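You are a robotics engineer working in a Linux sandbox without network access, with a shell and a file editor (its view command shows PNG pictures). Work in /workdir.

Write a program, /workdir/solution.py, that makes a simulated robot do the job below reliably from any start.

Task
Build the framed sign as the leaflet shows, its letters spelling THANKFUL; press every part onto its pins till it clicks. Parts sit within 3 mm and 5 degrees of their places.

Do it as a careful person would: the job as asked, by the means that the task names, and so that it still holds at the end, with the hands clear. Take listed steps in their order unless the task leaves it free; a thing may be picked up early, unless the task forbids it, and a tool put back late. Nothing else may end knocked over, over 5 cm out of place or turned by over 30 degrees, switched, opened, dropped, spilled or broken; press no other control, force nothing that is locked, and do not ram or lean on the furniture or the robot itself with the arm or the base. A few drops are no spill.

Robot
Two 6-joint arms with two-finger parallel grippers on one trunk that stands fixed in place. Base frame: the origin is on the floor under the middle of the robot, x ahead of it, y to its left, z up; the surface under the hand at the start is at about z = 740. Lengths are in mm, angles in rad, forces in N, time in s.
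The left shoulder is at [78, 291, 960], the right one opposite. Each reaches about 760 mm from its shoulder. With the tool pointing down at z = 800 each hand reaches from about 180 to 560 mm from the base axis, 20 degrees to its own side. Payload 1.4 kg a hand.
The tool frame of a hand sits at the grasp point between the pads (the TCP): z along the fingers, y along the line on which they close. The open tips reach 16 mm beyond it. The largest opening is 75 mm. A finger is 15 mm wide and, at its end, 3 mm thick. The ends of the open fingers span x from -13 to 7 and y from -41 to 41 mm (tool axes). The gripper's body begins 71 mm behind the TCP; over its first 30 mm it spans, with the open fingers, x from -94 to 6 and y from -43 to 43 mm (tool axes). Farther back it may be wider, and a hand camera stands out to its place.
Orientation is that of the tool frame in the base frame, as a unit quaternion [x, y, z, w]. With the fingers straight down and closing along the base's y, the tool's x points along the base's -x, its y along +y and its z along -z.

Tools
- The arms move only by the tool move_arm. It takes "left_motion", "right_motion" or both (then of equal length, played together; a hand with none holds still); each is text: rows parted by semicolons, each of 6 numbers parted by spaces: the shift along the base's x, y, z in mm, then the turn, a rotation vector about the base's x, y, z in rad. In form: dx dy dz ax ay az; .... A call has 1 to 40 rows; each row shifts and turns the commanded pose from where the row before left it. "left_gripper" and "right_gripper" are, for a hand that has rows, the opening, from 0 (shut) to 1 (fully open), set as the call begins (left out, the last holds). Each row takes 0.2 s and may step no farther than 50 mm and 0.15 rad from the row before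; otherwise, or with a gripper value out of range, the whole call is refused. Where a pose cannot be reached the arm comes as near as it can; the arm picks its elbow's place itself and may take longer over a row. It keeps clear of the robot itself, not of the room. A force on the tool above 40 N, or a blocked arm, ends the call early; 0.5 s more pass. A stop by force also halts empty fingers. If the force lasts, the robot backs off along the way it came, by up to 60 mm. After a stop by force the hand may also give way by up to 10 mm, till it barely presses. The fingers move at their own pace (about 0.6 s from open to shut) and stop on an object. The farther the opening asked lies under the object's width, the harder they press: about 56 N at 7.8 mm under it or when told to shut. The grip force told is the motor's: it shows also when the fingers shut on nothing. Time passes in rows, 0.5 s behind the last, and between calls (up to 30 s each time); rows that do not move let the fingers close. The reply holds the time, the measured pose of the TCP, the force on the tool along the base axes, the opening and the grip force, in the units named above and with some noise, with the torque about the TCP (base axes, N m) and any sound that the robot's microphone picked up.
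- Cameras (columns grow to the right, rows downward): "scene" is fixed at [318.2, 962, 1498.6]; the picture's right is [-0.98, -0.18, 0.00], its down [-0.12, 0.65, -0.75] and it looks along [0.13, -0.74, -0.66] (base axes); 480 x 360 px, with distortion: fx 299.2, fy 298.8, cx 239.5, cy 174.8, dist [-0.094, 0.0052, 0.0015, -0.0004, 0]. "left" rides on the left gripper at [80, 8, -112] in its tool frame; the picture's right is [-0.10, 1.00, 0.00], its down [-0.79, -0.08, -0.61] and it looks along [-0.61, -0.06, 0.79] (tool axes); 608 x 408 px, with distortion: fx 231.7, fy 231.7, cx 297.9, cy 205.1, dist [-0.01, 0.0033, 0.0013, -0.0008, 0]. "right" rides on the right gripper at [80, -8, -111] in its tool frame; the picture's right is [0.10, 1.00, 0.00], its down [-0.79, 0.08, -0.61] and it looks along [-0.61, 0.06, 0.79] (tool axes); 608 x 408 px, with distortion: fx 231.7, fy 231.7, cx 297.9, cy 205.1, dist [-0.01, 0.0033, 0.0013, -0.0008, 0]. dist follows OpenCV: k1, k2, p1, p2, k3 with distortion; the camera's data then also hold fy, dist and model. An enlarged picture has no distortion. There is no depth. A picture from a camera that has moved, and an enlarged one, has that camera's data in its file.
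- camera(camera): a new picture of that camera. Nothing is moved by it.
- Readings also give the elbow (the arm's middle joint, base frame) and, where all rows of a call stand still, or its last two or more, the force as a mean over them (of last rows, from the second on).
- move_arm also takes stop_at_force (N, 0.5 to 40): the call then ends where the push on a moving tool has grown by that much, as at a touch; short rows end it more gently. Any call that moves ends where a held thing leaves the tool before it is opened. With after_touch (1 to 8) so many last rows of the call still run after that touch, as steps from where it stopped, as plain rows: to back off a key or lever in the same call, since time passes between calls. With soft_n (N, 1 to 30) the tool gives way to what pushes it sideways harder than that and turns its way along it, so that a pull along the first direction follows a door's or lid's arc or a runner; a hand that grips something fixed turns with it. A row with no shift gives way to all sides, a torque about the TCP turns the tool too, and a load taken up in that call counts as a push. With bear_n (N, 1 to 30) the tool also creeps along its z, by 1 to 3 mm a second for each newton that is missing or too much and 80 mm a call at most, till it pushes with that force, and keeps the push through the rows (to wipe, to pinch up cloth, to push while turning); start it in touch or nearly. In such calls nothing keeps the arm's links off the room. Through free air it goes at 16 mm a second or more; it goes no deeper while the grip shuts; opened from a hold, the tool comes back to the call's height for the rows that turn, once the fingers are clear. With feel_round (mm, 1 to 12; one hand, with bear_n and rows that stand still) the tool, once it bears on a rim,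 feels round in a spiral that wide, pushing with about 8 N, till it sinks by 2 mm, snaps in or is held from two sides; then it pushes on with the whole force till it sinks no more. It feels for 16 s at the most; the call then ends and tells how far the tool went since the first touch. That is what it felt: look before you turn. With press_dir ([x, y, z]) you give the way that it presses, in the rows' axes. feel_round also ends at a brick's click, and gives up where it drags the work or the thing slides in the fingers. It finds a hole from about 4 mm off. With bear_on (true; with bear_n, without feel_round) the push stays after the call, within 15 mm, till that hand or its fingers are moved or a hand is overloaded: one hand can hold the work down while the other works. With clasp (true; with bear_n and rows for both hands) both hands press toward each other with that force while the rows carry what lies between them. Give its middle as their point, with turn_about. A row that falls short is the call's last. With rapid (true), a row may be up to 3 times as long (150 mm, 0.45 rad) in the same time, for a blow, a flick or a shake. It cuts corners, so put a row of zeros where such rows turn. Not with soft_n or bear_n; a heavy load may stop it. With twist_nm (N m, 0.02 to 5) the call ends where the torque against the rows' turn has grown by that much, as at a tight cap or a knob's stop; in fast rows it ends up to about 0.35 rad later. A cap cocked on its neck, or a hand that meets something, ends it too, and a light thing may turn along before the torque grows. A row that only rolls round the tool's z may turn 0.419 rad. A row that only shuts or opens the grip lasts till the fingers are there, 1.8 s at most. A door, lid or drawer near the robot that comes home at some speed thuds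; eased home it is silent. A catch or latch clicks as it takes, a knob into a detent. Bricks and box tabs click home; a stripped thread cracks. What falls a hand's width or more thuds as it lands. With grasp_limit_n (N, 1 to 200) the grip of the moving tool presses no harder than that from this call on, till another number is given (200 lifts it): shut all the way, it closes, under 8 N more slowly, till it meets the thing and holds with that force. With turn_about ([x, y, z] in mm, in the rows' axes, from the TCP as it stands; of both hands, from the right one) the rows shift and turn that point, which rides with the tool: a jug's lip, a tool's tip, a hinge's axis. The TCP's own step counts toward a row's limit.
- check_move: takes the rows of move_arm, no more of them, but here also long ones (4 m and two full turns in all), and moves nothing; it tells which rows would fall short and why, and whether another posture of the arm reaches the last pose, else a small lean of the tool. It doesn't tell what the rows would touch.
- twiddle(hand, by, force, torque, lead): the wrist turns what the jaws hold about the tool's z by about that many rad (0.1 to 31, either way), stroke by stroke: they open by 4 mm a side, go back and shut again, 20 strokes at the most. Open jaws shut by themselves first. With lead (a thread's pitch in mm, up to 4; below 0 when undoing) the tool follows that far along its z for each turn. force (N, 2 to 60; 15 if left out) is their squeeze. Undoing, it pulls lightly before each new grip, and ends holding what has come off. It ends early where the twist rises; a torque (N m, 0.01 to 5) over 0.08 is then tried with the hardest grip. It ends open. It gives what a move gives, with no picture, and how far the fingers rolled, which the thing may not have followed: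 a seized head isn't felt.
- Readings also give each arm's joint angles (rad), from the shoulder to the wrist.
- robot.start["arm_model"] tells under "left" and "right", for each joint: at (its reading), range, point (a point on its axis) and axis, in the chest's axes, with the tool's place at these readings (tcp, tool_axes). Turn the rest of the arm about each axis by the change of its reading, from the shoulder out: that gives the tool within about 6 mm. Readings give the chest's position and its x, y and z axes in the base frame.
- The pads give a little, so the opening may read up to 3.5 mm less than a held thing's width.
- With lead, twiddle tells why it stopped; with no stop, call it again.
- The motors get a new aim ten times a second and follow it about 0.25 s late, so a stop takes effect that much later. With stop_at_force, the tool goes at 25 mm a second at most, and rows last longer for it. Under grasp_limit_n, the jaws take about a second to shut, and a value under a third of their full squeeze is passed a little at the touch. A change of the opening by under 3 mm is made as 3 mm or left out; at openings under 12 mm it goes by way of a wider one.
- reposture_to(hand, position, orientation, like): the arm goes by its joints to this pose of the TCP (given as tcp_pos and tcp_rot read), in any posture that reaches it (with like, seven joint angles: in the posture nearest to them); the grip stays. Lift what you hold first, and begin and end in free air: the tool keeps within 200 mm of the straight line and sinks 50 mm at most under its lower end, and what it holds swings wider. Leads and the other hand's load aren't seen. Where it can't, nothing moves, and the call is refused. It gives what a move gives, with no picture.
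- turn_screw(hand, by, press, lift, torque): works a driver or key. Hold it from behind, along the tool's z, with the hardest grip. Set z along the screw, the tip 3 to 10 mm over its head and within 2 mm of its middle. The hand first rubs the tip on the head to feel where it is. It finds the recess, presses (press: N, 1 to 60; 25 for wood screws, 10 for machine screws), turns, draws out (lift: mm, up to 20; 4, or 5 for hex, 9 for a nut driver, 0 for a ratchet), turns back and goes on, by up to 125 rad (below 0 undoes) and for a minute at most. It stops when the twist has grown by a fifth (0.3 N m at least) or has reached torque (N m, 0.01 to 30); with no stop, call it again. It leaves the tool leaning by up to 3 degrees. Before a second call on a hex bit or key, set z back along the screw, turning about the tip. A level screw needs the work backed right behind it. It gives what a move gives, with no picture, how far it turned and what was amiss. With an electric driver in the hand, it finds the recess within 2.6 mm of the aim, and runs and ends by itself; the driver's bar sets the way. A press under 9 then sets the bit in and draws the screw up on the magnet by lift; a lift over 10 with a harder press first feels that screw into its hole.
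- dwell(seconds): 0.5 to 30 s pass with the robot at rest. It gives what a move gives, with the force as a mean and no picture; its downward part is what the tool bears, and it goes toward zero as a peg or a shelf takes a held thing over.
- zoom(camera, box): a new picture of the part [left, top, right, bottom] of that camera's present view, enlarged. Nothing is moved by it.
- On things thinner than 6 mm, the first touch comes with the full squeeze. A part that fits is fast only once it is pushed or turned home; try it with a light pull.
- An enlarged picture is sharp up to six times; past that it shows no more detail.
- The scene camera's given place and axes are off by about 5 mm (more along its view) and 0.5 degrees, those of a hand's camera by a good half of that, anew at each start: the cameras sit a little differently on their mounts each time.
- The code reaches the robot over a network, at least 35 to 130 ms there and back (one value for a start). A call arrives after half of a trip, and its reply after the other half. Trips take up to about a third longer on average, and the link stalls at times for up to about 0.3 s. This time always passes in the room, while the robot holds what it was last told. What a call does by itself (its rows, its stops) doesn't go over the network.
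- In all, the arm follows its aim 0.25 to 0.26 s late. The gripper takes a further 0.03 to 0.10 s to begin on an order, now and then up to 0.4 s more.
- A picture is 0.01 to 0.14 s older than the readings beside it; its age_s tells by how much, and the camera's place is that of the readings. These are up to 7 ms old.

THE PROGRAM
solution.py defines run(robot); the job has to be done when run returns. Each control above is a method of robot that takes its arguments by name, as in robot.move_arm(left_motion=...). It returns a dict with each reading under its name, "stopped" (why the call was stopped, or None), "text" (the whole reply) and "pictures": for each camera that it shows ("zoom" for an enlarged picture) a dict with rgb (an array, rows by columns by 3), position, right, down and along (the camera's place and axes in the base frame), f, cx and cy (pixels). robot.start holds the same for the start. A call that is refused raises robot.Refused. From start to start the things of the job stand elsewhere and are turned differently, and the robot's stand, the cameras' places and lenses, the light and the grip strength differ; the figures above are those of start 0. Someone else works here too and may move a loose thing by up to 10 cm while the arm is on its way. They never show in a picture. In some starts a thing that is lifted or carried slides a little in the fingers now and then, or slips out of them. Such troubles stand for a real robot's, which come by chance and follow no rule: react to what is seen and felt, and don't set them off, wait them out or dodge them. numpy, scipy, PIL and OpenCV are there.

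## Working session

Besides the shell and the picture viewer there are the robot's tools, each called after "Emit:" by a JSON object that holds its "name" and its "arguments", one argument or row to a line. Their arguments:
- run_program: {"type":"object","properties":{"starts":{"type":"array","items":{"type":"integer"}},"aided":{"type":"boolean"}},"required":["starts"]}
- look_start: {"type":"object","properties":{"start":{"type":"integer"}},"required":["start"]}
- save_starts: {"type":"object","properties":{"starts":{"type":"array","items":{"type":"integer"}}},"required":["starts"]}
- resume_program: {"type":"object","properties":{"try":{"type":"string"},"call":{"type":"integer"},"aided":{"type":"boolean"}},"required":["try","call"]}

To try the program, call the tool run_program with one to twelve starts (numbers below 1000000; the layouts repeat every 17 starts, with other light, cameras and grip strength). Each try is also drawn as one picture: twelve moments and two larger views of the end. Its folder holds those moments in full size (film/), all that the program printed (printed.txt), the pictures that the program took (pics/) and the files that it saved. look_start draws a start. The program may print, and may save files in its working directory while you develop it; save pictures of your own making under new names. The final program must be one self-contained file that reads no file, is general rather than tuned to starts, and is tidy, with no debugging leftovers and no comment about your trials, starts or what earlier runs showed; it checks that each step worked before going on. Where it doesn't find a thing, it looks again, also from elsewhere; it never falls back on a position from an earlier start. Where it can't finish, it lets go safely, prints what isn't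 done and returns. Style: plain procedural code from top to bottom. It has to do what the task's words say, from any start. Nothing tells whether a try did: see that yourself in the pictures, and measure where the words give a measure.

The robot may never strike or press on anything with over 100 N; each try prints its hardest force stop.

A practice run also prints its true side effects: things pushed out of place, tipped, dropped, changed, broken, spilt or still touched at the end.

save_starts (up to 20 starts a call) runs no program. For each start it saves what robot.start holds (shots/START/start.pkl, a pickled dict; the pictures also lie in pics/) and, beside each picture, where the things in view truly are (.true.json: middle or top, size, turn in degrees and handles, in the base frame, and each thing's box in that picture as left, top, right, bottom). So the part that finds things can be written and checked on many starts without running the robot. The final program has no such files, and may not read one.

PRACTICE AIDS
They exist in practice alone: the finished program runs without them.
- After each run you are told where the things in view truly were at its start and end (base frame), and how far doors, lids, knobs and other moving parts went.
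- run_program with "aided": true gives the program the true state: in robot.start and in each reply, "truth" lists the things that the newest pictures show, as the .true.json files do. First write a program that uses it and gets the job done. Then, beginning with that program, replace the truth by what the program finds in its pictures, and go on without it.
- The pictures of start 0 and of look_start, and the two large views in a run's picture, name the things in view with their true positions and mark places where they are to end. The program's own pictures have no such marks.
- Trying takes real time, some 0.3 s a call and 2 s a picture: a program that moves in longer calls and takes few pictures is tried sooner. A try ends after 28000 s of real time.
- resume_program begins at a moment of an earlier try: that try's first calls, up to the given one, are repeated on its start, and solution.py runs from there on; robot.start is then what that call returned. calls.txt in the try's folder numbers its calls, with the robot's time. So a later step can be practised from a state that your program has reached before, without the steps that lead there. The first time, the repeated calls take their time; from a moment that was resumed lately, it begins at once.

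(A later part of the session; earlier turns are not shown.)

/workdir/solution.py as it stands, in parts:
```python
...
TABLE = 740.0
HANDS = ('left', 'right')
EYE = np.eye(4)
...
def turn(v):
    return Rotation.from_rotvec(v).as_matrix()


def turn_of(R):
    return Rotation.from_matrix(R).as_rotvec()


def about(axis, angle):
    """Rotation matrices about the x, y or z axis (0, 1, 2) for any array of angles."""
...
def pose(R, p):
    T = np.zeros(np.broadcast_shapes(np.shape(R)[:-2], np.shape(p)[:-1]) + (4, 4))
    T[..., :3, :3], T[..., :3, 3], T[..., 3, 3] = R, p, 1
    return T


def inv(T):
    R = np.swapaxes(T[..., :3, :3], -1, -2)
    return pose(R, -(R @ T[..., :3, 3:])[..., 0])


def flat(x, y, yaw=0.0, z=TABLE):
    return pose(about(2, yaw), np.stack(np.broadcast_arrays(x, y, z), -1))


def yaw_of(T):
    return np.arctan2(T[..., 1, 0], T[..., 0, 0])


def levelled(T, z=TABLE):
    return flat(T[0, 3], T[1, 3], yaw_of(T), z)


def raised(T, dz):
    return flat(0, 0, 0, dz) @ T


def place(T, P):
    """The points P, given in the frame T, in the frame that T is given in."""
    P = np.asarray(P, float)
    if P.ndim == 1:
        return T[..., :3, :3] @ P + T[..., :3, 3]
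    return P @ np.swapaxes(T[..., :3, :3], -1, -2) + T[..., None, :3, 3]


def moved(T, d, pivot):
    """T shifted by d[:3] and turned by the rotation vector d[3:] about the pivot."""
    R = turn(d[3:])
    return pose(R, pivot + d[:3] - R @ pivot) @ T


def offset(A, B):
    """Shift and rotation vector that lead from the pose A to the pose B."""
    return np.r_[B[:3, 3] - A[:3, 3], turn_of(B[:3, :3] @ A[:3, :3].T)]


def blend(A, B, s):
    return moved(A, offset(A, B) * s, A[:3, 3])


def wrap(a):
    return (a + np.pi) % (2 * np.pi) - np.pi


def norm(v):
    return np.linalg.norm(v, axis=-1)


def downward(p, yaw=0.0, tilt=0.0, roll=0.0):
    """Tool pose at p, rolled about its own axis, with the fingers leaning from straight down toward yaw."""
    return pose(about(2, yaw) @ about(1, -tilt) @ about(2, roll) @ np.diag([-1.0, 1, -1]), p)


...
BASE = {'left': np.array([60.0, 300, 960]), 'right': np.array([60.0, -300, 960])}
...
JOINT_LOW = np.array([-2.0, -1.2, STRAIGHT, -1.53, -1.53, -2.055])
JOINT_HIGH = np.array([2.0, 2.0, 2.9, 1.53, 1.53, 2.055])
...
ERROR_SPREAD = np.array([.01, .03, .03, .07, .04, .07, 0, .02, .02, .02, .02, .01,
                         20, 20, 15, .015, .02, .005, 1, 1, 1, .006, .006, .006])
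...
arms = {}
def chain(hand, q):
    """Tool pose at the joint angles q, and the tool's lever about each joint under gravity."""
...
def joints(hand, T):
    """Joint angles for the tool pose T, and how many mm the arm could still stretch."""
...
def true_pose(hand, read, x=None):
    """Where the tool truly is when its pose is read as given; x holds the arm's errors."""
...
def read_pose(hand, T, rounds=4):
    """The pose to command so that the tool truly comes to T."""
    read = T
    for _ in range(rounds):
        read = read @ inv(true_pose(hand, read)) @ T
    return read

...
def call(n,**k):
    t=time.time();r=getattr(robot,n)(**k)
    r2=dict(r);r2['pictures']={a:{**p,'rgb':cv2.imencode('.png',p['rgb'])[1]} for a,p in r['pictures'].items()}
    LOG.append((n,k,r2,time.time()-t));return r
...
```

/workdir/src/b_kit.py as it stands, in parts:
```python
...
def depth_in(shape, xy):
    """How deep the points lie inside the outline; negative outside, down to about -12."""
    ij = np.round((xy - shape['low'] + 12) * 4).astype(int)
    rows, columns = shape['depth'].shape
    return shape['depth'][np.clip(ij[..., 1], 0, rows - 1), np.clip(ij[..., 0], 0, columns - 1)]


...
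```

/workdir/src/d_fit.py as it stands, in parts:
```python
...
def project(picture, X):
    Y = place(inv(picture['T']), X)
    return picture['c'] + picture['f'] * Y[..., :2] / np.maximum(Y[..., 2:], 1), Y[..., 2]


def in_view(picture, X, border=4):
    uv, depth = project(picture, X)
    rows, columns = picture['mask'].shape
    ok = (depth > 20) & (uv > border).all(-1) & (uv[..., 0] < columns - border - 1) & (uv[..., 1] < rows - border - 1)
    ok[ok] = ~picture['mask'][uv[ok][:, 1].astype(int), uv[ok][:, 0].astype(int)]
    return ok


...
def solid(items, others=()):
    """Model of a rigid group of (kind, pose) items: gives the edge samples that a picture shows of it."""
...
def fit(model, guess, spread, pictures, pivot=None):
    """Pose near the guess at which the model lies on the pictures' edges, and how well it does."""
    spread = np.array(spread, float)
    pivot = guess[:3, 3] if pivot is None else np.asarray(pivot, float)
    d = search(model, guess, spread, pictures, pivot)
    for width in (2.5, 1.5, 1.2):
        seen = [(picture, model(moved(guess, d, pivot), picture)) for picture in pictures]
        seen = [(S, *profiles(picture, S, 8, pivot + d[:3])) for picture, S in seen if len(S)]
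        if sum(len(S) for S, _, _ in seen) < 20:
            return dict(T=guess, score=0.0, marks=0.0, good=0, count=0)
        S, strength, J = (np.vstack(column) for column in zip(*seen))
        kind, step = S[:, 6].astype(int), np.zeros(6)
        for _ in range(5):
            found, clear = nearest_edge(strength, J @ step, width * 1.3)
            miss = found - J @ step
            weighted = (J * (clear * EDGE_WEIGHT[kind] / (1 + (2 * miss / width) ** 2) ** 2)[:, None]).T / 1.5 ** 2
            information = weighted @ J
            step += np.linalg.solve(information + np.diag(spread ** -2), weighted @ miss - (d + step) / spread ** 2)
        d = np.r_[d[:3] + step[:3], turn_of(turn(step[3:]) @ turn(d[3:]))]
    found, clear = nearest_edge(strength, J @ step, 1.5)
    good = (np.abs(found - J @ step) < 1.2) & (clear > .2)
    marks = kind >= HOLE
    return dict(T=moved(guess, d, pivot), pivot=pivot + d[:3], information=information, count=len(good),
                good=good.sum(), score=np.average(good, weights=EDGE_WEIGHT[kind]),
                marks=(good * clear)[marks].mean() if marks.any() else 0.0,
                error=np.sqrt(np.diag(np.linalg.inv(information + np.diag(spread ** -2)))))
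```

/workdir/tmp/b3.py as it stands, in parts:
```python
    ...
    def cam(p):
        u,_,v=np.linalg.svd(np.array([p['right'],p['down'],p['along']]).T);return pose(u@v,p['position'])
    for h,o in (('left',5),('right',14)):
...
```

View /workdir/tmp/x.png

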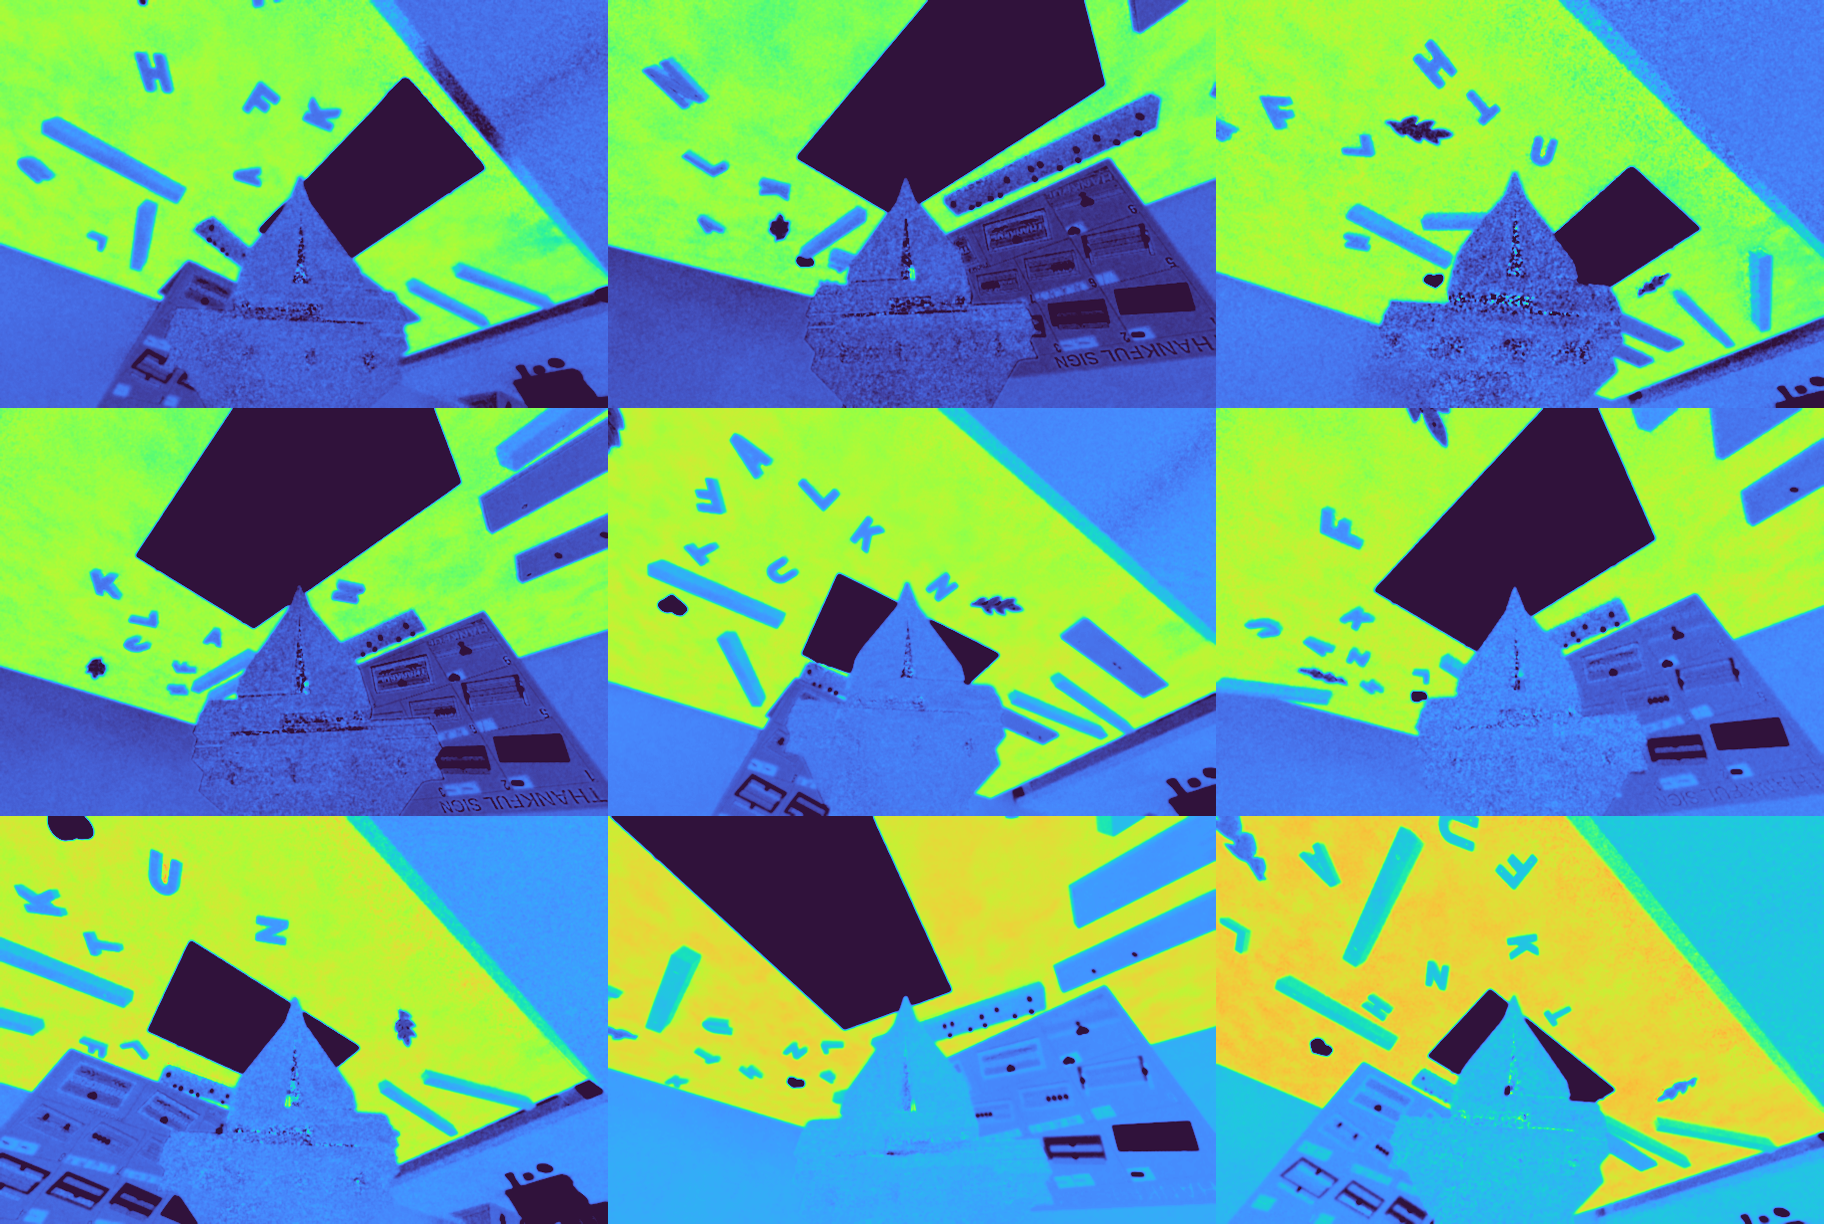

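```bash
cd /workdir; cat > src/e_move.py <<'E'

# ---------------------------------------------------------------- moving

# One finger's silhouette (x, y outward from its pad, z in the tool frame), and convex bodies around the gripper.
TIP = 16.0
FINGER_EDGE = np.array([(7.8, 27.9, -62.8), (6.6, 7.6, -11.2), (6.5, 2.95, 15.6), (7.2, 1.75, 15.35), (5.95, 0, 16.2),
                        (-4.75, 0, 16.1), (-28.9, 0, -12)])
FINGER_BODIES = [np.vstack([FINGER_EDGE[1:], (-4.75, 3, 15.6), (6.6, 0, -11.2), (-24, 5, -11.2)]),
                 np.array([(6.6, 7.6, -11.2), (6.6, 0, -11.2), (-28.9, 0, -12), (-24, 5, -11.2), (7.8, 28.5, -62),
                           (7.8, 0, -62), (-72, 0, -62), (-40, 24, -62), (7.8, 16, -100)])]
HOUSING = np.array([(x, y, z) for x in (-94, 9) for y in (-47, 47) for z in (-62, -122)], float)
FULL_GAP = 75.0


def take_readings(reply):
    for hand, arm in arms.items():
        arm['read'] = pose(Rotation.from_quat(reply[hand + '_tcp_rot']).as_matrix(), reply[hand + '_tcp_pos'])
        arm['gap'], arm['force'] = reply[hand + '_finger_gap'], np.array(reply[hand + '_force'])
    return reply


def tool_pose(hand):
    return true_pose(hand, arms[hand]['read'])


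def margin(hand, T):
    """How far, roughly in mm, the arm stays from the limits of its reach and joints at the true poses T."""
    worst = np.inf
    for W in (T, read_pose(hand, T, 2)):
        q, slack = joints(hand, W)
        room = np.minimum(q - JOINT_LOW, JOINT_HIGH - q)
        room[..., 2] = JOINT_HIGH[2] - q[..., 2]
        worst = np.minimum(worst, np.minimum(slack, 150 * room.min(-1)))
    return worst


def send(hand, poses, gap=None, **options):
    """Play the poses, as they are to be read, one a row. The reply of a call that ended early has 'short' set."""
    arm = arms[hand]
    if gap is not None:
        options[hand + '_gripper'] = float(np.clip(gap / FULL_GAP, 0, 1))
    for first in range(0, len(poses), 40):
        chunk = [arm['command'], *poses[first:first + 40]]
        rows = ';'.join(' '.join('%.5f' % v for v in offset(a, b)) for a, b in zip(chunk, chunk[1:]))
        reply = take_readings(robot.move_arm(**{hand + '_motion': rows}, **options))
        reply['short'] = bool(reply['stopped']) or 'out of reach' in reply['text']
        arm['command'] = arm['read'] if reply['short'] else chunk[-1]
        if reply['short']:
            break
    return reply


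def in_rows(poses, step):
    """The dense path cut into rows of at most step mm, which ease in and out."""
    poses = np.array(poses)
    spin = turn_of(poses[1:, :3, :3] @ np.swapaxes(poses[:-1, :3, :3], 1, 2))
    length = np.r_[0, np.cumsum(np.maximum(norm(np.diff(poses[:, :3, 3], axis=0)), 330 * norm(spin)) + 1e-9)]
    count = int(length[-1] / step) + 1
    sizes = np.ones(count) if count < 3 else np.r_[.5, np.ones(count - 1), .5]
    at = np.interp(np.cumsum(sizes) / sizes.sum() * length[-1], length, np.arange(len(poses)))
    index = np.minimum(at.astype(int), len(poses) - 2)
    return [blend(poses[i], poses[i + 1], s - i) for i, s in zip(index, at)]


def go_straight(hand, T, step=15.0, **options):
    return send(hand, in_rows([arms[hand]['command'], read_pose(hand, T)], step), **options)


def set_gap(hand, gap, **options):
    return send(hand, [arms[hand]['command']] * 3, gap, **options)


def pulled_in(hand, poses):
    """The poses, with those beyond the arm's limits drawn toward its shoulder."""
    for _ in range(40):
        bad = margin(hand, poses) < 1
        if not bad.any():
            break
        inward = BASE[hand][:2] - poses[bad, :2, 3]
        poses[bad, :2, 3] += 3 * inward / norm(inward)[:, None]
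    return poses


def swing(hand, A, B, count=40):
    """Path from A to B round the arm's base, turning the tool the way that its wrist can follow."""
    qa, qb = joints(hand, A)[0], joints(hand, B)[0]
    spin = qb[0] - qa[0] - (qb[5] - qa[5])
    spin += wrap(np.arctan2(B[1, 1], B[0, 1]) - np.arctan2(A[1, 1], A[0, 1]) - spin)
    s = np.linspace(0, 1, count)
    R = about(2, s * spin) @ turn(s[:, None] * turn_of(about(2, -spin) @ B[:3, :3] @ A[:3, :3].T)) @ A[:3, :3]
    if np.abs(np.diff(joints(hand, pose(R, A[:3, 3] + np.outer(s, B[:3, 3] - A[:3, 3])))[0][:, 5])).max() > 1 \
            or min(-A[2, 2], -B[2, 2]) < np.cos(.75):
        R = chain(hand, qa + np.outer(s, qb - qa))[0][:, :3, :3]
    a, b = A[:3, 3] - BASE[hand], B[:3, 3] - BASE[hand]
    angle = np.interp(s, (0, 1), (np.arctan2(a[1], a[0]), np.arctan2(b[1], b[0])))
    radius = np.interp(s, (0, 1), (norm(a[:2]), norm(b[:2])))
    poses = pose(R, BASE[hand] + np.c_[radius * np.cos(angle), radius * np.sin(angle), a[2] + s * (b[2] - a[2])])
    poses[1:-1] = pulled_in(hand, poses[1:-1])
    return poses


def travel(hand, T, height=TABLE + 75, step=38.0, **options):
    """Up to the given height of the grasp point, across, and down to the true pose T."""
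    start = true_pose(hand, arms[hand]['command'])
    above = [raised(W, max(height - W[2, 3], 0)) for W in (start, T)]
    above = [pulled_in(hand, W[None].copy())[0] if W[2, 3] > E[2, 3] else E for W, E in zip(above, (start, T))]
    path = read_pose(hand, np.array([*swing(hand, *above), T]))
    reply = send(hand, in_rows([arms[hand]['command'], *path], step), **options)
    if not reply['short'] and norm(offset(arms[hand]['read'], arms[hand]['command'])[:3]) > 12:
        arms[hand]['command'] = arms[hand]['read']
    return reply


def around_base(hand, radius, bearing, z, tilt=0.0, roll=0.0):
    """A tool pose in polar terms about the hand's shoulder; bearings grow toward the robot's middle."""
    side = 1 if hand == 'right' else -1
    xy = BASE[hand][:2] + radius * np.array([np.cos(bearing), side * np.sin(bearing)])
    return downward(np.r_[xy, z], side * bearing, tilt, side * roll)


def park(hand):
    if not arms[hand]['parked']:
        travel(hand, around_base(hand, 240, -.9, 950))
        arms[hand]['parked'] = True


def bring(hand, T, **options):
    """Travel to T with the other arm out of the way."""
    park(HANDS[hand == 'left'])
    arms[hand]['parked'] = False
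    return travel(hand, T, **options)

E
cat > src/f_see.py <<'E'

# ---------------------------------------------------------------- cameras and their calibration

parts = []
sightings = []
MAP_LOW, MAP_STEP = np.array([100.0, -900]), 5.0
table_seen = np.zeros((360, 180), np.int8)


def camera_pose(data):
    u, _, v = np.linalg.svd(np.array([data['right'], data['down'], data['along']]).T)
    return pose(u @ v, data['position'])


def hull_mask(picture, bodies, grow):
    mask = np.zeros(picture['pixels'].shape[:2], np.uint8)
    for X in bodies:
        uv, depth = project(picture, X)
        if depth.min() > 5:
            outline = cv2.convexHull(np.round(np.clip(uv, -2e4, 2e4)).astype(np.int32))
            cv2.fillPoly(mask, [outline], 1)
            cv2.polylines(mask, [outline], True, 1, int(2 * grow) + 1)
    return mask > 0


def aim(picture):
    """Set the picture's camera pose and gripper mask from the present calibration."""
    hand = picture['hand']
    picture['T'] = arms[hand]['mount']
    fingers = [body * (1, s, 1) + (0, s * picture['gap'] / 2, 0) for body in FINGER_BODIES for s in (-1, 1)]
    picture['mask'] = hull_mask(picture, fingers + [HOUSING], 2 + picture['f'] / 170)
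    picture['tool'] = true_pose(hand, picture['read'])
    picture['T'] = picture['tool'] @ arms[hand]['mount']
    return picture


def snap(hand, points=None, border=8):
    """A picture of the whole view, or enlarged so that it just holds the given points."""
    arm = arms[hand]
    size, low, high = arm['size'], np.zeros(2), arm['size']
    if points is not None:
        uv = project(dict(arm['lens'], T=tool_pose(hand) @ arm['mount']), points)[0]
        low, high = np.clip(uv.min(0) - border, 0, size), np.clip(uv.max(0) + border, 0, size)
    half = size / 2 * np.clip(((high - low) / size).max(), 1 / 6, 1)
    middle = np.clip((low + high) / 2, half, size - half)
    data = robot.zoom(camera=hand, box=[int(round(v)) for v in (*(middle - half), *(middle + half))])['pictures']['zoom']
    camera = camera_pose(data)
    arm['shots'] += 1
    if arm['shots'] < 25:
        arm['told mount'] = blend(arm['told mount'], inv(arm['read']) @ camera, 1 / arm['shots'])
    return aim(dict(hand=hand, pixels=data['rgb'].astype(np.float32), f=data['f'], c=np.array([data['cx'], data['cy']]),
                    read=camera @ inv(arm['told mount']), gap=arm['gap']))


def fingers_model(T, picture, spacing=7.0):
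    rows = []
    for s in (-1, 1):
        line = place(T, FINGER_EDGE * (1, s, 1) + (0, s * picture['gap'] / 2, 0))
        for a, b in zip(line, line[1:]):
            count = max(int(norm(b - a) * picture['f'] / 150 / spacing), 2)
            rows.append(np.c_[a + np.outer(np.arange(count) + .5, b - a) / count,
                              np.tile((b - a) / norm(b - a), (count, 1)), np.zeros((count, 2))])
    S = np.vstack(rows)
    return S[in_view(picture, S[:, :3])]


def calibrate_mount(hand):
    """Find how the camera truly sits, from how it sees the open fingers."""
    arm = arms[hand]
    corners = np.array([(x, y, z) for x, z in ((14, 24), (-12, -16)) for y in (-50, 50)], float)
    picture = snap(hand, place(tool_pose(hand), corners))
    picture.update(T=arm['mount'], mask=np.zeros_like(picture['mask']))
    ray = -arm['mount'][:3, 3] / norm(arm['mount'][:3, 3])
    found = max((fit(fingers_model, pose(np.eye(3), ray * depth), [2.5, 2.5, 2.5, .005, .005, .005], [picture],
                     arm['mount'][:3, 3]) for depth in (-6, 0, 6)), key=lambda f: f['score'])
    found = fit(fingers_model, found['T'], [1, 1, 1, .002, .002, .002], [picture], np.zeros(3))
    if found['score'] > .75:
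        arm['mount'] = inv(found['T']) @ arm['mount']
    return found['score'] > .75


def blueness(picture):
    """How blue each pixel is next to the table: 0 on the table, about -0.4 on grey and white things."""
    smooth = cv2.GaussianBlur(picture['pixels'], (0, 0), .6 + picture['f'] / 2000) + 3
    blue = np.log(smooth[..., 2] / smooth[..., 0])
    arm = arms[picture['hand']]
    if 'table blue' not in arm:
        arm['table blue'] = np.median(blue[blue > np.percentile(blue, 92) - .12])
    return blue - arm['table blue']


def on_plane(picture, uv, T):
    """Where the pixels' rays meet the xy plane of the frame T, in that frame."""
    camera = inv(T) @ picture['T']
    rays = np.c_[(uv - picture['c']) / picture['f'], np.ones(len(uv))] @ camera[:3, :3].T
    return camera[:2, 3] + rays[:, :2] * (camera[2, 3] / np.maximum(-rays[:, 2:], .05))


def note_sighting(part, found, picture):
    """Keep a fit of a part that lies flat on the table as evidence for the arm's calibration."""
    lever = np.eye(6)
    lever[:3, 3:] = np.cross(np.eye(3), found['pivot'] - picture['T'][:3, 3]).T
    play = lever @ np.diag(np.square([.4, .4, .4, .002, .002, .003])) @ lever.T
    covariance = np.linalg.inv(found['information'] + np.diag([1e-4] * 3 + [1] * 3)) + play
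    sightings.append(dict(hand=picture['hand'], read=picture['read'], part=part,
                          seen=inv(picture['tool']) @ found['T'], pivot=place(inv(found['T']), found['pivot']),
                          weight=np.linalg.cholesky(np.linalg.inv(covariance)).T))


def calibrate_arms():
    """Adjust both arms' errors and the parts' places so that all sightings agree."""
    seen = [part for part in parts if any(s['part'] is part for s in sightings)]
    which = np.array([[s['part'] is part for part in seen].index(True) for s in sightings])
    hands, read, relative, pivot, weight = (np.array([s[key] for s in sightings])
                                            for key in ('hand', 'read', 'seen', 'pivot', 'weight'))
    usual = {hand: np.array([around_base(hand, 380, b, 850) for b in (-.5, .5)]) for hand in HANDS}
    count = len(ERROR_SPREAD)

    def misfit(x):
        T, lying = np.empty_like(read), flat(*x[2 * count:].reshape(-1, 3).T)[which]
        priors = [x[:2 * count]]
        for hand, error in zip(HANDS, x[:2 * count].reshape(2, -1) * ERROR_SPREAD):
            mine = hands == hand
            true = true_pose(hand, np.concatenate([usual[hand], read[mine]]), error)
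            T[mine] = true[2:] @ relative[mine]
            priors.append((true[:2, :3, 3] - usual[hand][:, :3, 3]).mean(0) / 4)
        miss = np.c_[((T - lying) @ np.c_[pivot, np.ones(len(T))][..., None])[:, :3, 0],
                     turn_of(T[:, :3, :3] @ np.swapaxes(lying[:, :3, :3], 1, 2))]
        return (weight @ miss[..., None])[..., 0], np.concatenate(priors)

    def residuals(x, trust):
        miss, priors = misfit(x)
        return np.r_[(miss * trust).ravel(), priors]

    x = np.concatenate([arms[hand]['error'] / np.maximum(ERROR_SPREAD, 1e-9) for hand in HANDS]
                       + [[*part['T'][:2, 3], yaw_of(part['T'])] for part in seen])
    trust = np.ones((len(sightings), 1))
    for _ in range(3):
        x = least_squares(residuals, x, args=(trust,), max_nfev=2, method='trf', x_scale='jac').x
        trust = 1 / np.sqrt(1 + (norm(misfit(x)[0])[:, None] / 4) ** 2)
    for hand, error in zip(HANDS, x[:2 * count].reshape(2, -1) * ERROR_SPREAD):
        arms[hand]['error'] = error
    for part, lying in zip(seen, x[2 * count:].reshape(-1, 3)):
        part['T'] = flat(*lying)
    return norm(misfit(x)[0])


def viewpoints(hand, target, distance):
    """Tool poses from which the hand's camera sees the target clear of the fingers, best first."""
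    to_target = target[:2] - BASE[hand][:2]
    heading, steep, far, tilt = (g.ravel() for g in np.meshgrid(
        np.arctan2(to_target[1], to_target[0]) + np.linspace(-1.8, 1.8, 13), np.radians([82, 72, 62, 53, 45, 38, 32]),
        distance * np.array([.85, 1, 1.2, 1.5, 1.9, 2.4]), [-.15, 0, .15, .3, .5, .7]))
    T = downward(np.zeros(3), heading, tilt)
    ray = np.c_[np.cos(heading) * np.cos(steep), np.sin(heading) * np.cos(steep), -np.sin(steep)]
    T[:, :3, 3] = target - far[:, None] * ray - T[:, :3, :3] @ arms[hand]['mount'][:3, 3]
    above_axis = np.arccos(arms[hand]['mount'][2, 2]) + tilt - (np.pi / 2 - steep)
    good = (above_axis > .24) & (above_axis < .5) & (T[:, 2, 3] > TABLE + 85) & (margin(hand, T) > 10) \
        & (T[:, 0, 3] > 215) & (T[:, 0, 3] < 600)
    cost = 1.5 * np.abs(np.log(far / distance)) + 3 * (1 - np.sin(steep)) + .1 * np.abs(joints(hand, T)[0][:, 5])
    return T[good][np.argsort(cost[good])]


def another_view(views, used):
    """The first of the views whose camera looks from clearly elsewhere than in those used."""
    for T in views:
        if all(norm(offset(T, U) * (1, 1, 1, 200, 200, 200)) > 130 for U in used):
            used.append(T)
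            return T


def nearer_hand(xy):
    return 'left' if xy[1] > 0 else 'right'

E
cat > src/g_find.py <<'E'

# ---------------------------------------------------------------- finding the parts

SMALL = [kind for kind, shape in SHAPES.items() if shape['radius'] < 60]
LARGE = [kind for kind in SHAPES if kind not in SMALL]
WORK_LOW, WORK_HIGH = np.array([165, -850]), np.array([880, 730])


def items_of(part):
    """The part as a rigid group; the board with all that sits on it."""
    if part['kind'] != 'board':
        return [(part['kind'], EYE)]
    return [('board', EYE)] + [(other['kind'], other['seat']) for other in parts if other['seat'] is not None]


def loose_parts():
    return [part for part in parts if part['seat'] is None and part['T'] is not None]


def standing(*left_out):
    """Kind and pose of all that is known to stand on the table."""
    return [(kind, part['T'] @ T) for part in loose_parts() if not any(part is other for other in left_out)
            for kind, T in items_of(part)]


def layers(kind, T):
    """The part's outlines at several heights, to draw its silhouette from."""
    shape = SHAPES[kind]
    return [[place(T, np.c_[loop, np.full(len(loop), z)]) for loop in shape['loops']]
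            for z in np.linspace(0, shape['h'], int(shape['h'] / 3) + 2)]


def silhouette(picture, items):
    mask = np.zeros(picture['mask'].shape, np.uint8)
    for kind, T in items:
        if project(picture, place(T, SHAPES[kind]['box']))[1].min() > 10:
            for layer in layers(kind, T):
                cv2.fillPoly(mask, [np.round(project(picture, X)[0] * 8).astype(np.int32) for X in layer], 1, shift=3)
    return mask


def close_ups(hand, kind, T, border=8):
    """Enlarged pictures of a part: one of a small part, one of each end of a large one."""
    box = SHAPES[kind]['box']
    if kind in SMALL:
        return [snap(hand, place(T, box), border)]
    return [snap(hand, place(T, np.c_[np.clip(s * box[:, 0], 45, None) * s, box[:, 1:]]), border) for s in (-1, 1)]


def outline_matches(picture, evidence, kinds, middle, extent):
    """(quality, kind, pose) of the best fits of the kinds' silhouettes to the evidence: 1 thing, -1 table."""
    radius = max(SHAPES[kind]['radius'] for kind in kinds)
    step = 1.25 if radius < 60 else 3.0
    half = int((max(extent, radius) + radius * .3 + 25) / step)
    grid = np.stack(np.meshgrid(*[np.arange(-half, half + 1) * step] * 2), -1) + middle
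    uv, depth = project(picture, np.dstack([grid, np.full(grid.shape[:2], TABLE)]))
    top_view = cv2.remap(evidence, uv.astype(np.float32), None, cv2.INTER_LINEAR) * (depth > 20)
    matches = []
    for kind in kinds:
        turns = np.radians(np.arange(0, 360, 10) if kind in SMALL else np.arange(0, 180, 2.5))
        best = []
        for yaw in turns:
            outlines = [[(on_plane(picture, project(picture, X)[0], flat(*middle))) / step for X in layer]
                        for layer in layers(kind, flat(*middle, yaw))]
            points = np.vstack([layer[0] for layer in outlines])
            corner = np.floor(points.min(0)) - 3
            size = (points.max(0) - corner + 4).astype(int)
            if size.max() > 2 * half:
                continue
            inside = np.zeros(size[::-1], np.uint8)
            for layer in outlines:
                cv2.fillPoly(inside, [np.round((X - corner) * 8).astype(np.int32) for X in layer], 1, shift=3)
            ring = cv2.dilate(inside, np.ones((5, 5))) - inside
            response = cv2.matchTemplate(top_view, np.float32(inside / inside.sum() - ring / ring.sum()), cv2.TM_CCORR)
            _, quality, _, at = cv2.minMaxLoc(response)
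            best.append((quality / 2, kind, flat(*(middle + (at - corner - half) * step), yaw)))
        best.sort(key=lambda match: -match[0])
        distinct = []
        for match in best:
            if len(distinct) < 2 and all(abs(wrap(yaw_of(match[2]) - yaw_of(d[2]))) > .5 for d in distinct):
                distinct.append(match)
        matches += distinct
    return sorted(matches, key=lambda match: -match[0])


def best_fit(guesses, pictures, spread, others):
    """The (kind, pose) guess that fits the pictures best, with its lead over the best different one."""
    fits = []
    for kind, T in guesses:
        items = items_of(parts[0]) if kind == 'board' else [(kind, EYE)]
        found = fit(solid(items, others), T, spread, pictures)
        fits.append(dict(found, kind=kind, merit=found['score'] + (.3 if kind in SMALL else 1) * found['marks']))
    best = max(fits, key=lambda f: f['merit'])
    rivals = [f['merit'] for f in fits if f['kind'] != best['kind']
              or best['kind'] not in REVERSIBLE and abs(wrap(yaw_of(f['T']) - yaw_of(best['T']))) > .5]
    return dict(best, lead=best['merit'] - max(rivals, default=0))


def evidence_in(picture):
    """1 where the picture shows something unknown, -1 where it shows the table, else 0."""
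    known = cv2.dilate(silhouette(picture, standing()), np.ones((3, 3))) > 0
    thing = np.clip((-.19 - blueness(picture)) / .1, -1, 1)
    return np.where(picture['mask'] | known & (thing > 0), 0, thing).astype(np.float32)


def identify(picture, blob):
    """Which part the blob (its pixels) is, as a fit; None if no part fits it well."""
    hand = picture['hand']
    xy = on_plane(picture, blob, flat(0, 0, 0, TABLE + 5))
    middle, extent = (xy.min(0) + xy.max(0)) / 2, (xy.max(0) - xy.min(0)).max() / 2
    if extent < 72:
        pictures = [snap(hand, np.c_[xy, np.full(len(xy), TABLE + 5)], 10)]
        matches = outline_matches(pictures[0], evidence_in(pictures[0]), SMALL, middle, extent)
        guesses = [match[1:] for match in matches[:7] if match[0] > max(.4, matches[0][0] - .2)]
    else:
        kinds = ['top plank', 'long rail', 'short rail'] + ['board'] * (parts[0]['T'] is None)
        matches = [match for match in outline_matches(picture, evidence_in(picture), kinds, middle, extent)
                   if match[0] > .45 and in_view(picture, place(match[2], SHAPES[match[1]]['box']), 1).sum() > 5]
        if not matches:
            return None
        _, kind, T = matches[0]
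        pictures = close_ups(hand, kind, T)
        alike = ['top plank', 'bottom plank', 'word plank'] if kind == 'top plank' else [kind]
        guesses = [(k, T @ flat(0, 0, a, 0)) for k in alike for a in ((0,) if k in REVERSIBLE else (0, np.pi))]
        guesses += [match[1:] for match in matches[1:] if match[0] > matches[0][0] - .15 and match[1] in REVERSIBLE]
    if guesses:
        spread = [2, 2, 1.5, .006, .006, .07] if extent < 72 else [4, 4, 2, .006, .006, .025]
        found = best_fit(guesses, pictures, spread, standing())
        whole = in_view(picture, place(found['T'], SHAPES[found['kind']]['box']), 1).sum() > 5
        if whole and found['score'] > .62 and found['marks'] > .35 and found['lead'] > .1:
            return dict(found, picture=pictures[0])


def record(found):
    """Enter a part that was identified; one that was known elsewhere has been moved."""
    same = [part for part in parts if part['kind'] == found['kind'] and part['seat'] is None]
    if not same:
        return None
    part = min(same, key=lambda p: 30 if p['T'] is None else norm(p['T'][:2, 3] - found['T'][:2, 3]))
    forget(part)
    part['T'] = levelled(found['T'])
    note_sighting(part, found, found['picture'])
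    return part


def forget(part):
    if part['T'] is not None:
        part['last'] = part['T'][:3, 3]
    part['T'] = None
    sightings[:] = [s for s in sightings if s['part'] is not part]


def take_stock(hand):
    """One wide picture: forget parts that have gone, identify new ones, and map where the table lies open."""
    picture = snap(hand)
    eye, thing = picture['T'][:3, 3], blueness(picture) < -.19
    for part in loose_parts():
        core = (cv2.erode(silhouette(picture, [(part['kind'], part['T'])]), np.ones((3, 3))) > 0) & ~picture['mask']
        if core.sum() > 60 and thing[core].mean() < .8 and norm(part['T'][:2, 3] - eye[:2]) < 2 * (eye[2] - TABLE):
            forget(part)
    rows, columns = picture['mask'].shape
    uv = np.stack(np.meshgrid(np.arange(columns), np.arange(rows)), -1)
    xy = on_plane(picture, uv.reshape(-1, 2), flat(0, 0)).reshape(uv.shape)
    near = (norm(xy - eye[:2]) < 1.9 * (eye[2] - TABLE)) & (xy > WORK_LOW).all(2) & (xy < WORK_HIGH).all(2)
    area = (norm(np.dstack([xy - eye[:2], np.full(xy.shape[:2], eye[2] - TABLE)])) / picture['f']) ** 2
    tried, unknown = np.zeros_like(near), []
    while any(part['T'] is None and part['seat'] is None for part in parts):
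        known = cv2.dilate(silhouette(picture, standing()), np.ones((5, 5))) > 0
        fresh = cv2.morphologyEx(np.uint8(thing & near & ~picture['mask'] & ~known), cv2.MORPH_OPEN, np.ones((2, 2)))
        count, labels = cv2.connectedComponents(fresh)
        blobs = [blob for blob in (labels == i for i in range(1, count)) if area[blob].sum() > 300 and not tried[blob].all()]
        if not blobs:
            break
        blob = min(blobs, key=lambda b: area[b].sum())
        cut = (cv2.dilate(np.uint8(blob), np.ones((5, 5))) > 0) & (picture['mask'] | ~near)
        cut_off = cut.any() or blob[[0, 1, -1]].any() or blob[:, [0, 1, -1]].any()
        found = None if cut_off and area[blob].sum() < 2500 else identify(picture, uv[blob])
        if found is None or record(found) is None:
            tried |= blob
            unknown.append(np.r_[xy[blob].mean(0), area[blob].sum()])
    cell = ((xy[near & ~thing & ~picture['mask']] - MAP_LOW) / MAP_STEP).astype(int)
    table_seen[cell[:, 1], cell[:, 0]] = 1
    return picture, unknown


def measure(hand, part, spread=3.0):
    """Fit the part near where it is thought to lie, in close-ups from where the hand is."""
    pictures = close_ups(hand, part['kind'], part['T'], 5 + 2 * spread)
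    found = fit(solid(items_of(part), standing(part)), part['T'],
                [spread, spread, spread / 2, .002 * spread, .002 * spread, spread / SHAPES[part['kind']]['radius']], pictures)
    return dict(found, picture=pictures[0]) if found['score'] > .55 and found['good'] > 30 else None


def board_outline(picture):
    """The bare board's pose from its warm-coloured outline, with the camera's pose still rough."""
    blue = blueness(picture)
    warm = cv2.morphologyEx(np.uint8((blue < -.65) & ~picture['mask']), cv2.MORPH_OPEN, np.ones((5, 5)))
    beside_table = cv2.dilate(np.uint8((blue > -.19) & ~picture['mask']), np.ones((7, 7)))
    half, best = SHAPES['board']['high'], None
    for contour in cv2.findContours(warm, cv2.RETR_EXTERNAL, cv2.CHAIN_APPROX_NONE)[0]:
        uv = contour[:, 0]
        rim = uv[beside_table[uv[:, 1], uv[:, 0]] > 0].astype(float)
        middle, size, angle = cv2.minAreaRect(np.float32(on_plane(picture, uv, flat(0, 0, 0, TABLE + 7))))
        if len(rim) < 100 or min(size) < 120 or max(size) > 600 or not (150 < middle[0] < 750 and abs(middle[1]) < 500):
            continue
        guess = flat(*middle, np.radians(angle + 90 * (size[1] > size[0])), TABLE + 7)

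        def distances(d):
            outside = (np.abs(on_plane(picture, rim, moved(guess, d, guess[:3, 3]))) - half).max(1)
            return np.r_[outside * np.sqrt(100 / len(rim)), d / (100, 100, 20, .07, .07, 1)]

        result = least_squares(distances, np.zeros(6), loss='soft_l1', x_scale=(1, 1, 1, .005, .005, .005))
        cover = (np.abs(distances(result.x)[:-6]) < 3 * np.sqrt(100 / len(rim))).mean()
        if cover > .7 and (best is None or cover * len(rim) > best[0]):
            best = cover * len(rim), moved(guess, result.x, guess[:3, 3]) @ flat(0, 0, 0, -7)
    return best and best[1]


def calibrate_on_board(hand):
    """Learn the arm's errors from how its camera sees the board out of several postures."""
    board, used, views = parts[0], [], 0
    target = np.array([450, 0, TABLE]) if board['T'] is None else board['T'][:3, 3]
    for attempt in range(9):
        choices = viewpoints(hand, target, 370 if views < 3 else 260)
        view = another_view(choices, used)
        bring(hand, choices[0] if view is None else view, gap=0)
        picture = snap(hand)
        rough = board_outline(picture)
        if rough is None:
            continue
        pictures = [picture] + close_ups(hand, 'board', rough)
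        found = best_fit([('board', rough), ('board', rough @ flat(0, 0, np.pi, 0))], pictures,
                         [4, 4, 4, .015, .015, .015], ())
        target = np.r_[rough[:2, 3], TABLE]
        if found['score'] > .5 and found['lead'] > .08:
            if board['T'] is not None and views and norm(board['T'][:2, 3] - found['T'][:2, 3]) > 25:
                forget(board)
            if board['T'] is None:
                board['T'] = levelled(found['T'])
            note_sighting(board, found, picture)
            calibrate_arms()
            views += 1
            if views == 4:
                break
    return views > 1


SURVEY = [(260, .55, 985, 0), (450, .5, 940, .2), (450, -.05, 940, .2), (430, -.6, 940, .2), (260, -.5, 985, 0)]
SECOND_SURVEY = [(200, 0, 960, -.2), (350, -.9, 950, .1), (520, -.3, 930, .45), (520, .25, 930, .45), (350, .9, 950, .1)]


def missing():
    return [part for part in parts if part['T'] is None and part['seat'] is None]


def survey(hand, views, calibrating=False):
    unknown = []
    for view in views:
        bring(hand, around_base(hand, *view), gap=0)
        known = loose_parts()
        picture, blobs = take_stock(hand)
        unknown += blobs
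        if calibrating:
            for part in known:
                if part['T'] is not None and part['kind'] in LARGE \
                        and in_view(picture, place(part['T'], SHAPES[part['kind']]['box'])).all():
                    found = fit(solid(items_of(part), standing(part)), part['T'], [2, 2, 2, .006, .006, .008], [picture])
                    if found['score'] > .6:
                        note_sighting(part, found, picture)
            calibrate_arms()
        elif not missing():
            break
    return unknown


def look_at(target, used, distance=260):
    """Take stock round the target from a viewpoint not used yet."""
    hands = sorted(HANDS, key=lambda hand: hand != nearer_hand(target))
    for hand in hands:
        view = another_view(viewpoints(hand, np.r_[target[:2], TABLE], distance), used)
        if view is not None:
            bring(hand, view, gap=0)
            return take_stock(hand)[1]
    return []


def find_missing(unknown=()):
    """Look for the parts whose place is unknown: where they last were, at unexplained blobs, then everywhere."""
    unknown = list(unknown)
    for part in missing():
        used = []
        for distance in (280, 330, 230):
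            if part['T'] is None and part['last'] is not None:
                unknown += look_at(part['last'], used, distance + SHAPES[part['kind']]['radius'] / 3)
    for views in (None, SECOND_SURVEY, SURVEY):
        for hand in HANDS:
            if views and missing():
                unknown += survey(hand, views)
        visited = []
        for blob in sorted(unknown, key=lambda blob: -(blob[2] < 30000) * min(unknown_near(unknown, blob), 3)):
            explained = any(depth_in(SHAPES[kind], place(inv(T), np.r_[blob[:2], 0])[:2]) > -10 for kind, T in standing())
            if missing() and not explained and all(norm(blob[:2] - other) > 60 for other in visited):
                visited.append(blob[:2])
                look_at(blob, [], 240 if blob[2] < 2500 else 320)
        unknown = []
    return not missing()


def unknown_near(unknown, blob):
    return sum(norm(other[:2] - blob[:2]) < 25 for other in unknown)


def get_ready(the_robot):
    """Set up the state, calibrate cameras and arms, and find all parts."""
    global robot
    robot = the_robot
    parts[:] = [dict(kind=kind, T=None, seat=None, last=None) for kind in KIT]
    sightings.clear()
    table_seen[:] = 0
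    arms.update({hand: dict(error=np.zeros(len(ERROR_SPREAD)), parked=False, shots=0) for hand in HANDS})
    take_readings(robot.start)
    for hand, arm in arms.items():
        data = robot.start['pictures'][hand]
        arm['command'] = arm['read']
        arm['mount'] = arm['told mount'] = inv(arm['read']) @ camera_pose(data)
        arm['lens'] = dict(f=data['f'], c=np.array([data['cx'], data['cy']]))
        arm['size'] = np.array(data['rgb'].shape[1::-1], float)
    unknown = []
    for hand in HANDS:
        for bearing in (.3, -.2, .7, -.6):
            bring(hand, around_base(hand, 260, bearing, 960), gap=FULL_GAP)
            set_gap(hand, FULL_GAP)
            if calibrate_mount(hand):
                break
        if not calibrate_on_board(hand):
            return False
        unknown += survey(hand, SURVEY, True)
    return find_missing(unknown)

E
cat > dev/dbg.py <<'E'

# ================================================================ development aids
import pickle, time, traceback, types
np.set_printoptions(precision=2, suppress=True, linewidth=200)
LOG=[];DB={'n':0,'t':0.,'t0':time.time(),'truth':{},'lines':[]}
def say(*a):
    DB['lines'].append('%d t%.0f '%(DB['n'],DB['t'])+' '.join(('%.2f'%v if isinstance(v,float) else str(v)) for v in a))
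    open('trace.txt','a').write(DB['lines'][-1]+'\n')
def spy(real):
    def method(n):
        def f(**k):
            r=getattr(real,n)(**k);DB['n']+=1;DB['t']=r.get('t',DB['t'])
            r2=dict(r);r2['pictures']={a:{**p,'rgb':cv2.imencode('.jpg',p['rgb'][:,:,::-1],[1,97,cv2.IMWRITE_JPEG_SAMPLING_FACTOR,cv2.IMWRITE_JPEG_SAMPLING_FACTOR_444])[1]} for a,p in r['pictures'].items()}
            LOG.append((n,k,r2))
            if 'truth' in r:DB['truth']=r['truth']
            if n!='zoom':
                extra=[l for l in r['text'].split('\n') if not l.startswith(('t:','left_','right_','chest','truth')) and l.strip()]
                if extra: say('   >>',' | '.join(extra)[:330])
            return r
        return f
    LOG.append(('start',{},{k:v for k,v in real.start.items()}))
    return types.SimpleNamespace(start=real.start,Refused=real.Refused,**{n:method(n) for n in ('move_arm','zoom','dwell','camera','check_move')})
def watch(name,fmt):
    f=globals()[name]
    def g(*a,**k):
        r=f(*a,**k)
        try:say(name,*fmt(r,*a,**k))
        except Exception as e:say(name,'fmt error',repr(e))
        return r
    globals()[name]=g
def xyz(T): return None if T is None else '(%.1f %.1f %.1f %.1fd)'%(*T[:3,3],np.degrees(yaw_of(T)))
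def six(d): return '[%.2f %.2f %.2f | %.2f %.2f %.2f]'%(*d[:3],*np.degrees(d[3:]))
def fs(f): return ('none',) if f is None else (f.get('kind',''),xyz(f['T']),'s%.2f m%.2f n%d'%(f['score'],f['marks'],f['count']),'lead %.2f'%f['lead'] if 'lead' in f else '')
def overlay(name,picture,items,others=()):
    im=np.ascontiguousarray((255*(picture['pixels'][:,:,::-1]/255)**.7).astype(np.uint8));im[picture['mask']]//=2
    S=solid(items,others)(EYE,picture,5.)
    for u,kd in zip(project(picture,S[:,:3])[0],S[:,6]):
        cv2.circle(im,tuple(np.round(u*16).astype(int)),11,[(0,0,255),(0,255,0),(255,0,255),(0,255,255),(0,128,255),(255,255,0)][int(kd)],-1,cv2.LINE_AA,4)
    cv2.imwrite('o%04d_%s.jpg'%(DB['n'],name),im)
def state(): return dict(parts=parts,arms=arms,table_seen=table_seen,sightings=sightings)
def dump():
    pickle.dump(LOG,open('log.pkl','wb'));pickle.dump(state(),open('state.pkl','wb'))
def guarded(f,real):
    try:f(spy(real))
    except Exception:
        say(traceback.format_exc());print(traceback.format_exc()[-700:])
    dump();print('real %.0f s'%(time.time()-DB['t0']))
E
cat > dev/t2.py <<'E'
watch('calibrate_mount',lambda r,h:(h,r,six(offset(arms[h]['told mount'],arms[h]['mount']))))
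watch('best_fit',lambda r,*a:fs(r))
watch('calibrate_arms',lambda r:(len(r),np.sort(r)[-4:],float(np.median(r))))
watch('take_stock',lambda r,h:(h,[p['kind'] for p in missing()],[b.round().tolist() for b in r[1]]))
watch('board_outline',lambda r,p:(xyz(r),))
def main(r):
    ok=get_ready(r);print(ok,[p['kind'] for p in missing()])
    for p in parts:say(p['kind'],xyz(p['T']))
    for h in HANDS:e=arms[h]['error'];say(h,np.degrees(e[:12]),six(e[12:18]),six(e[18:]))
def run(r): guarded(main,r)
E
cat > mk.sh <<'E'
#!/bin/bash
cd /workdir; cat src/[a-y]_*.py dev/dbg.py "$@" > solution.py; python -c "import solution"
E
chmod +x mk.sh; ./mk.sh dev/t2.py
```

```text
(no output)
```

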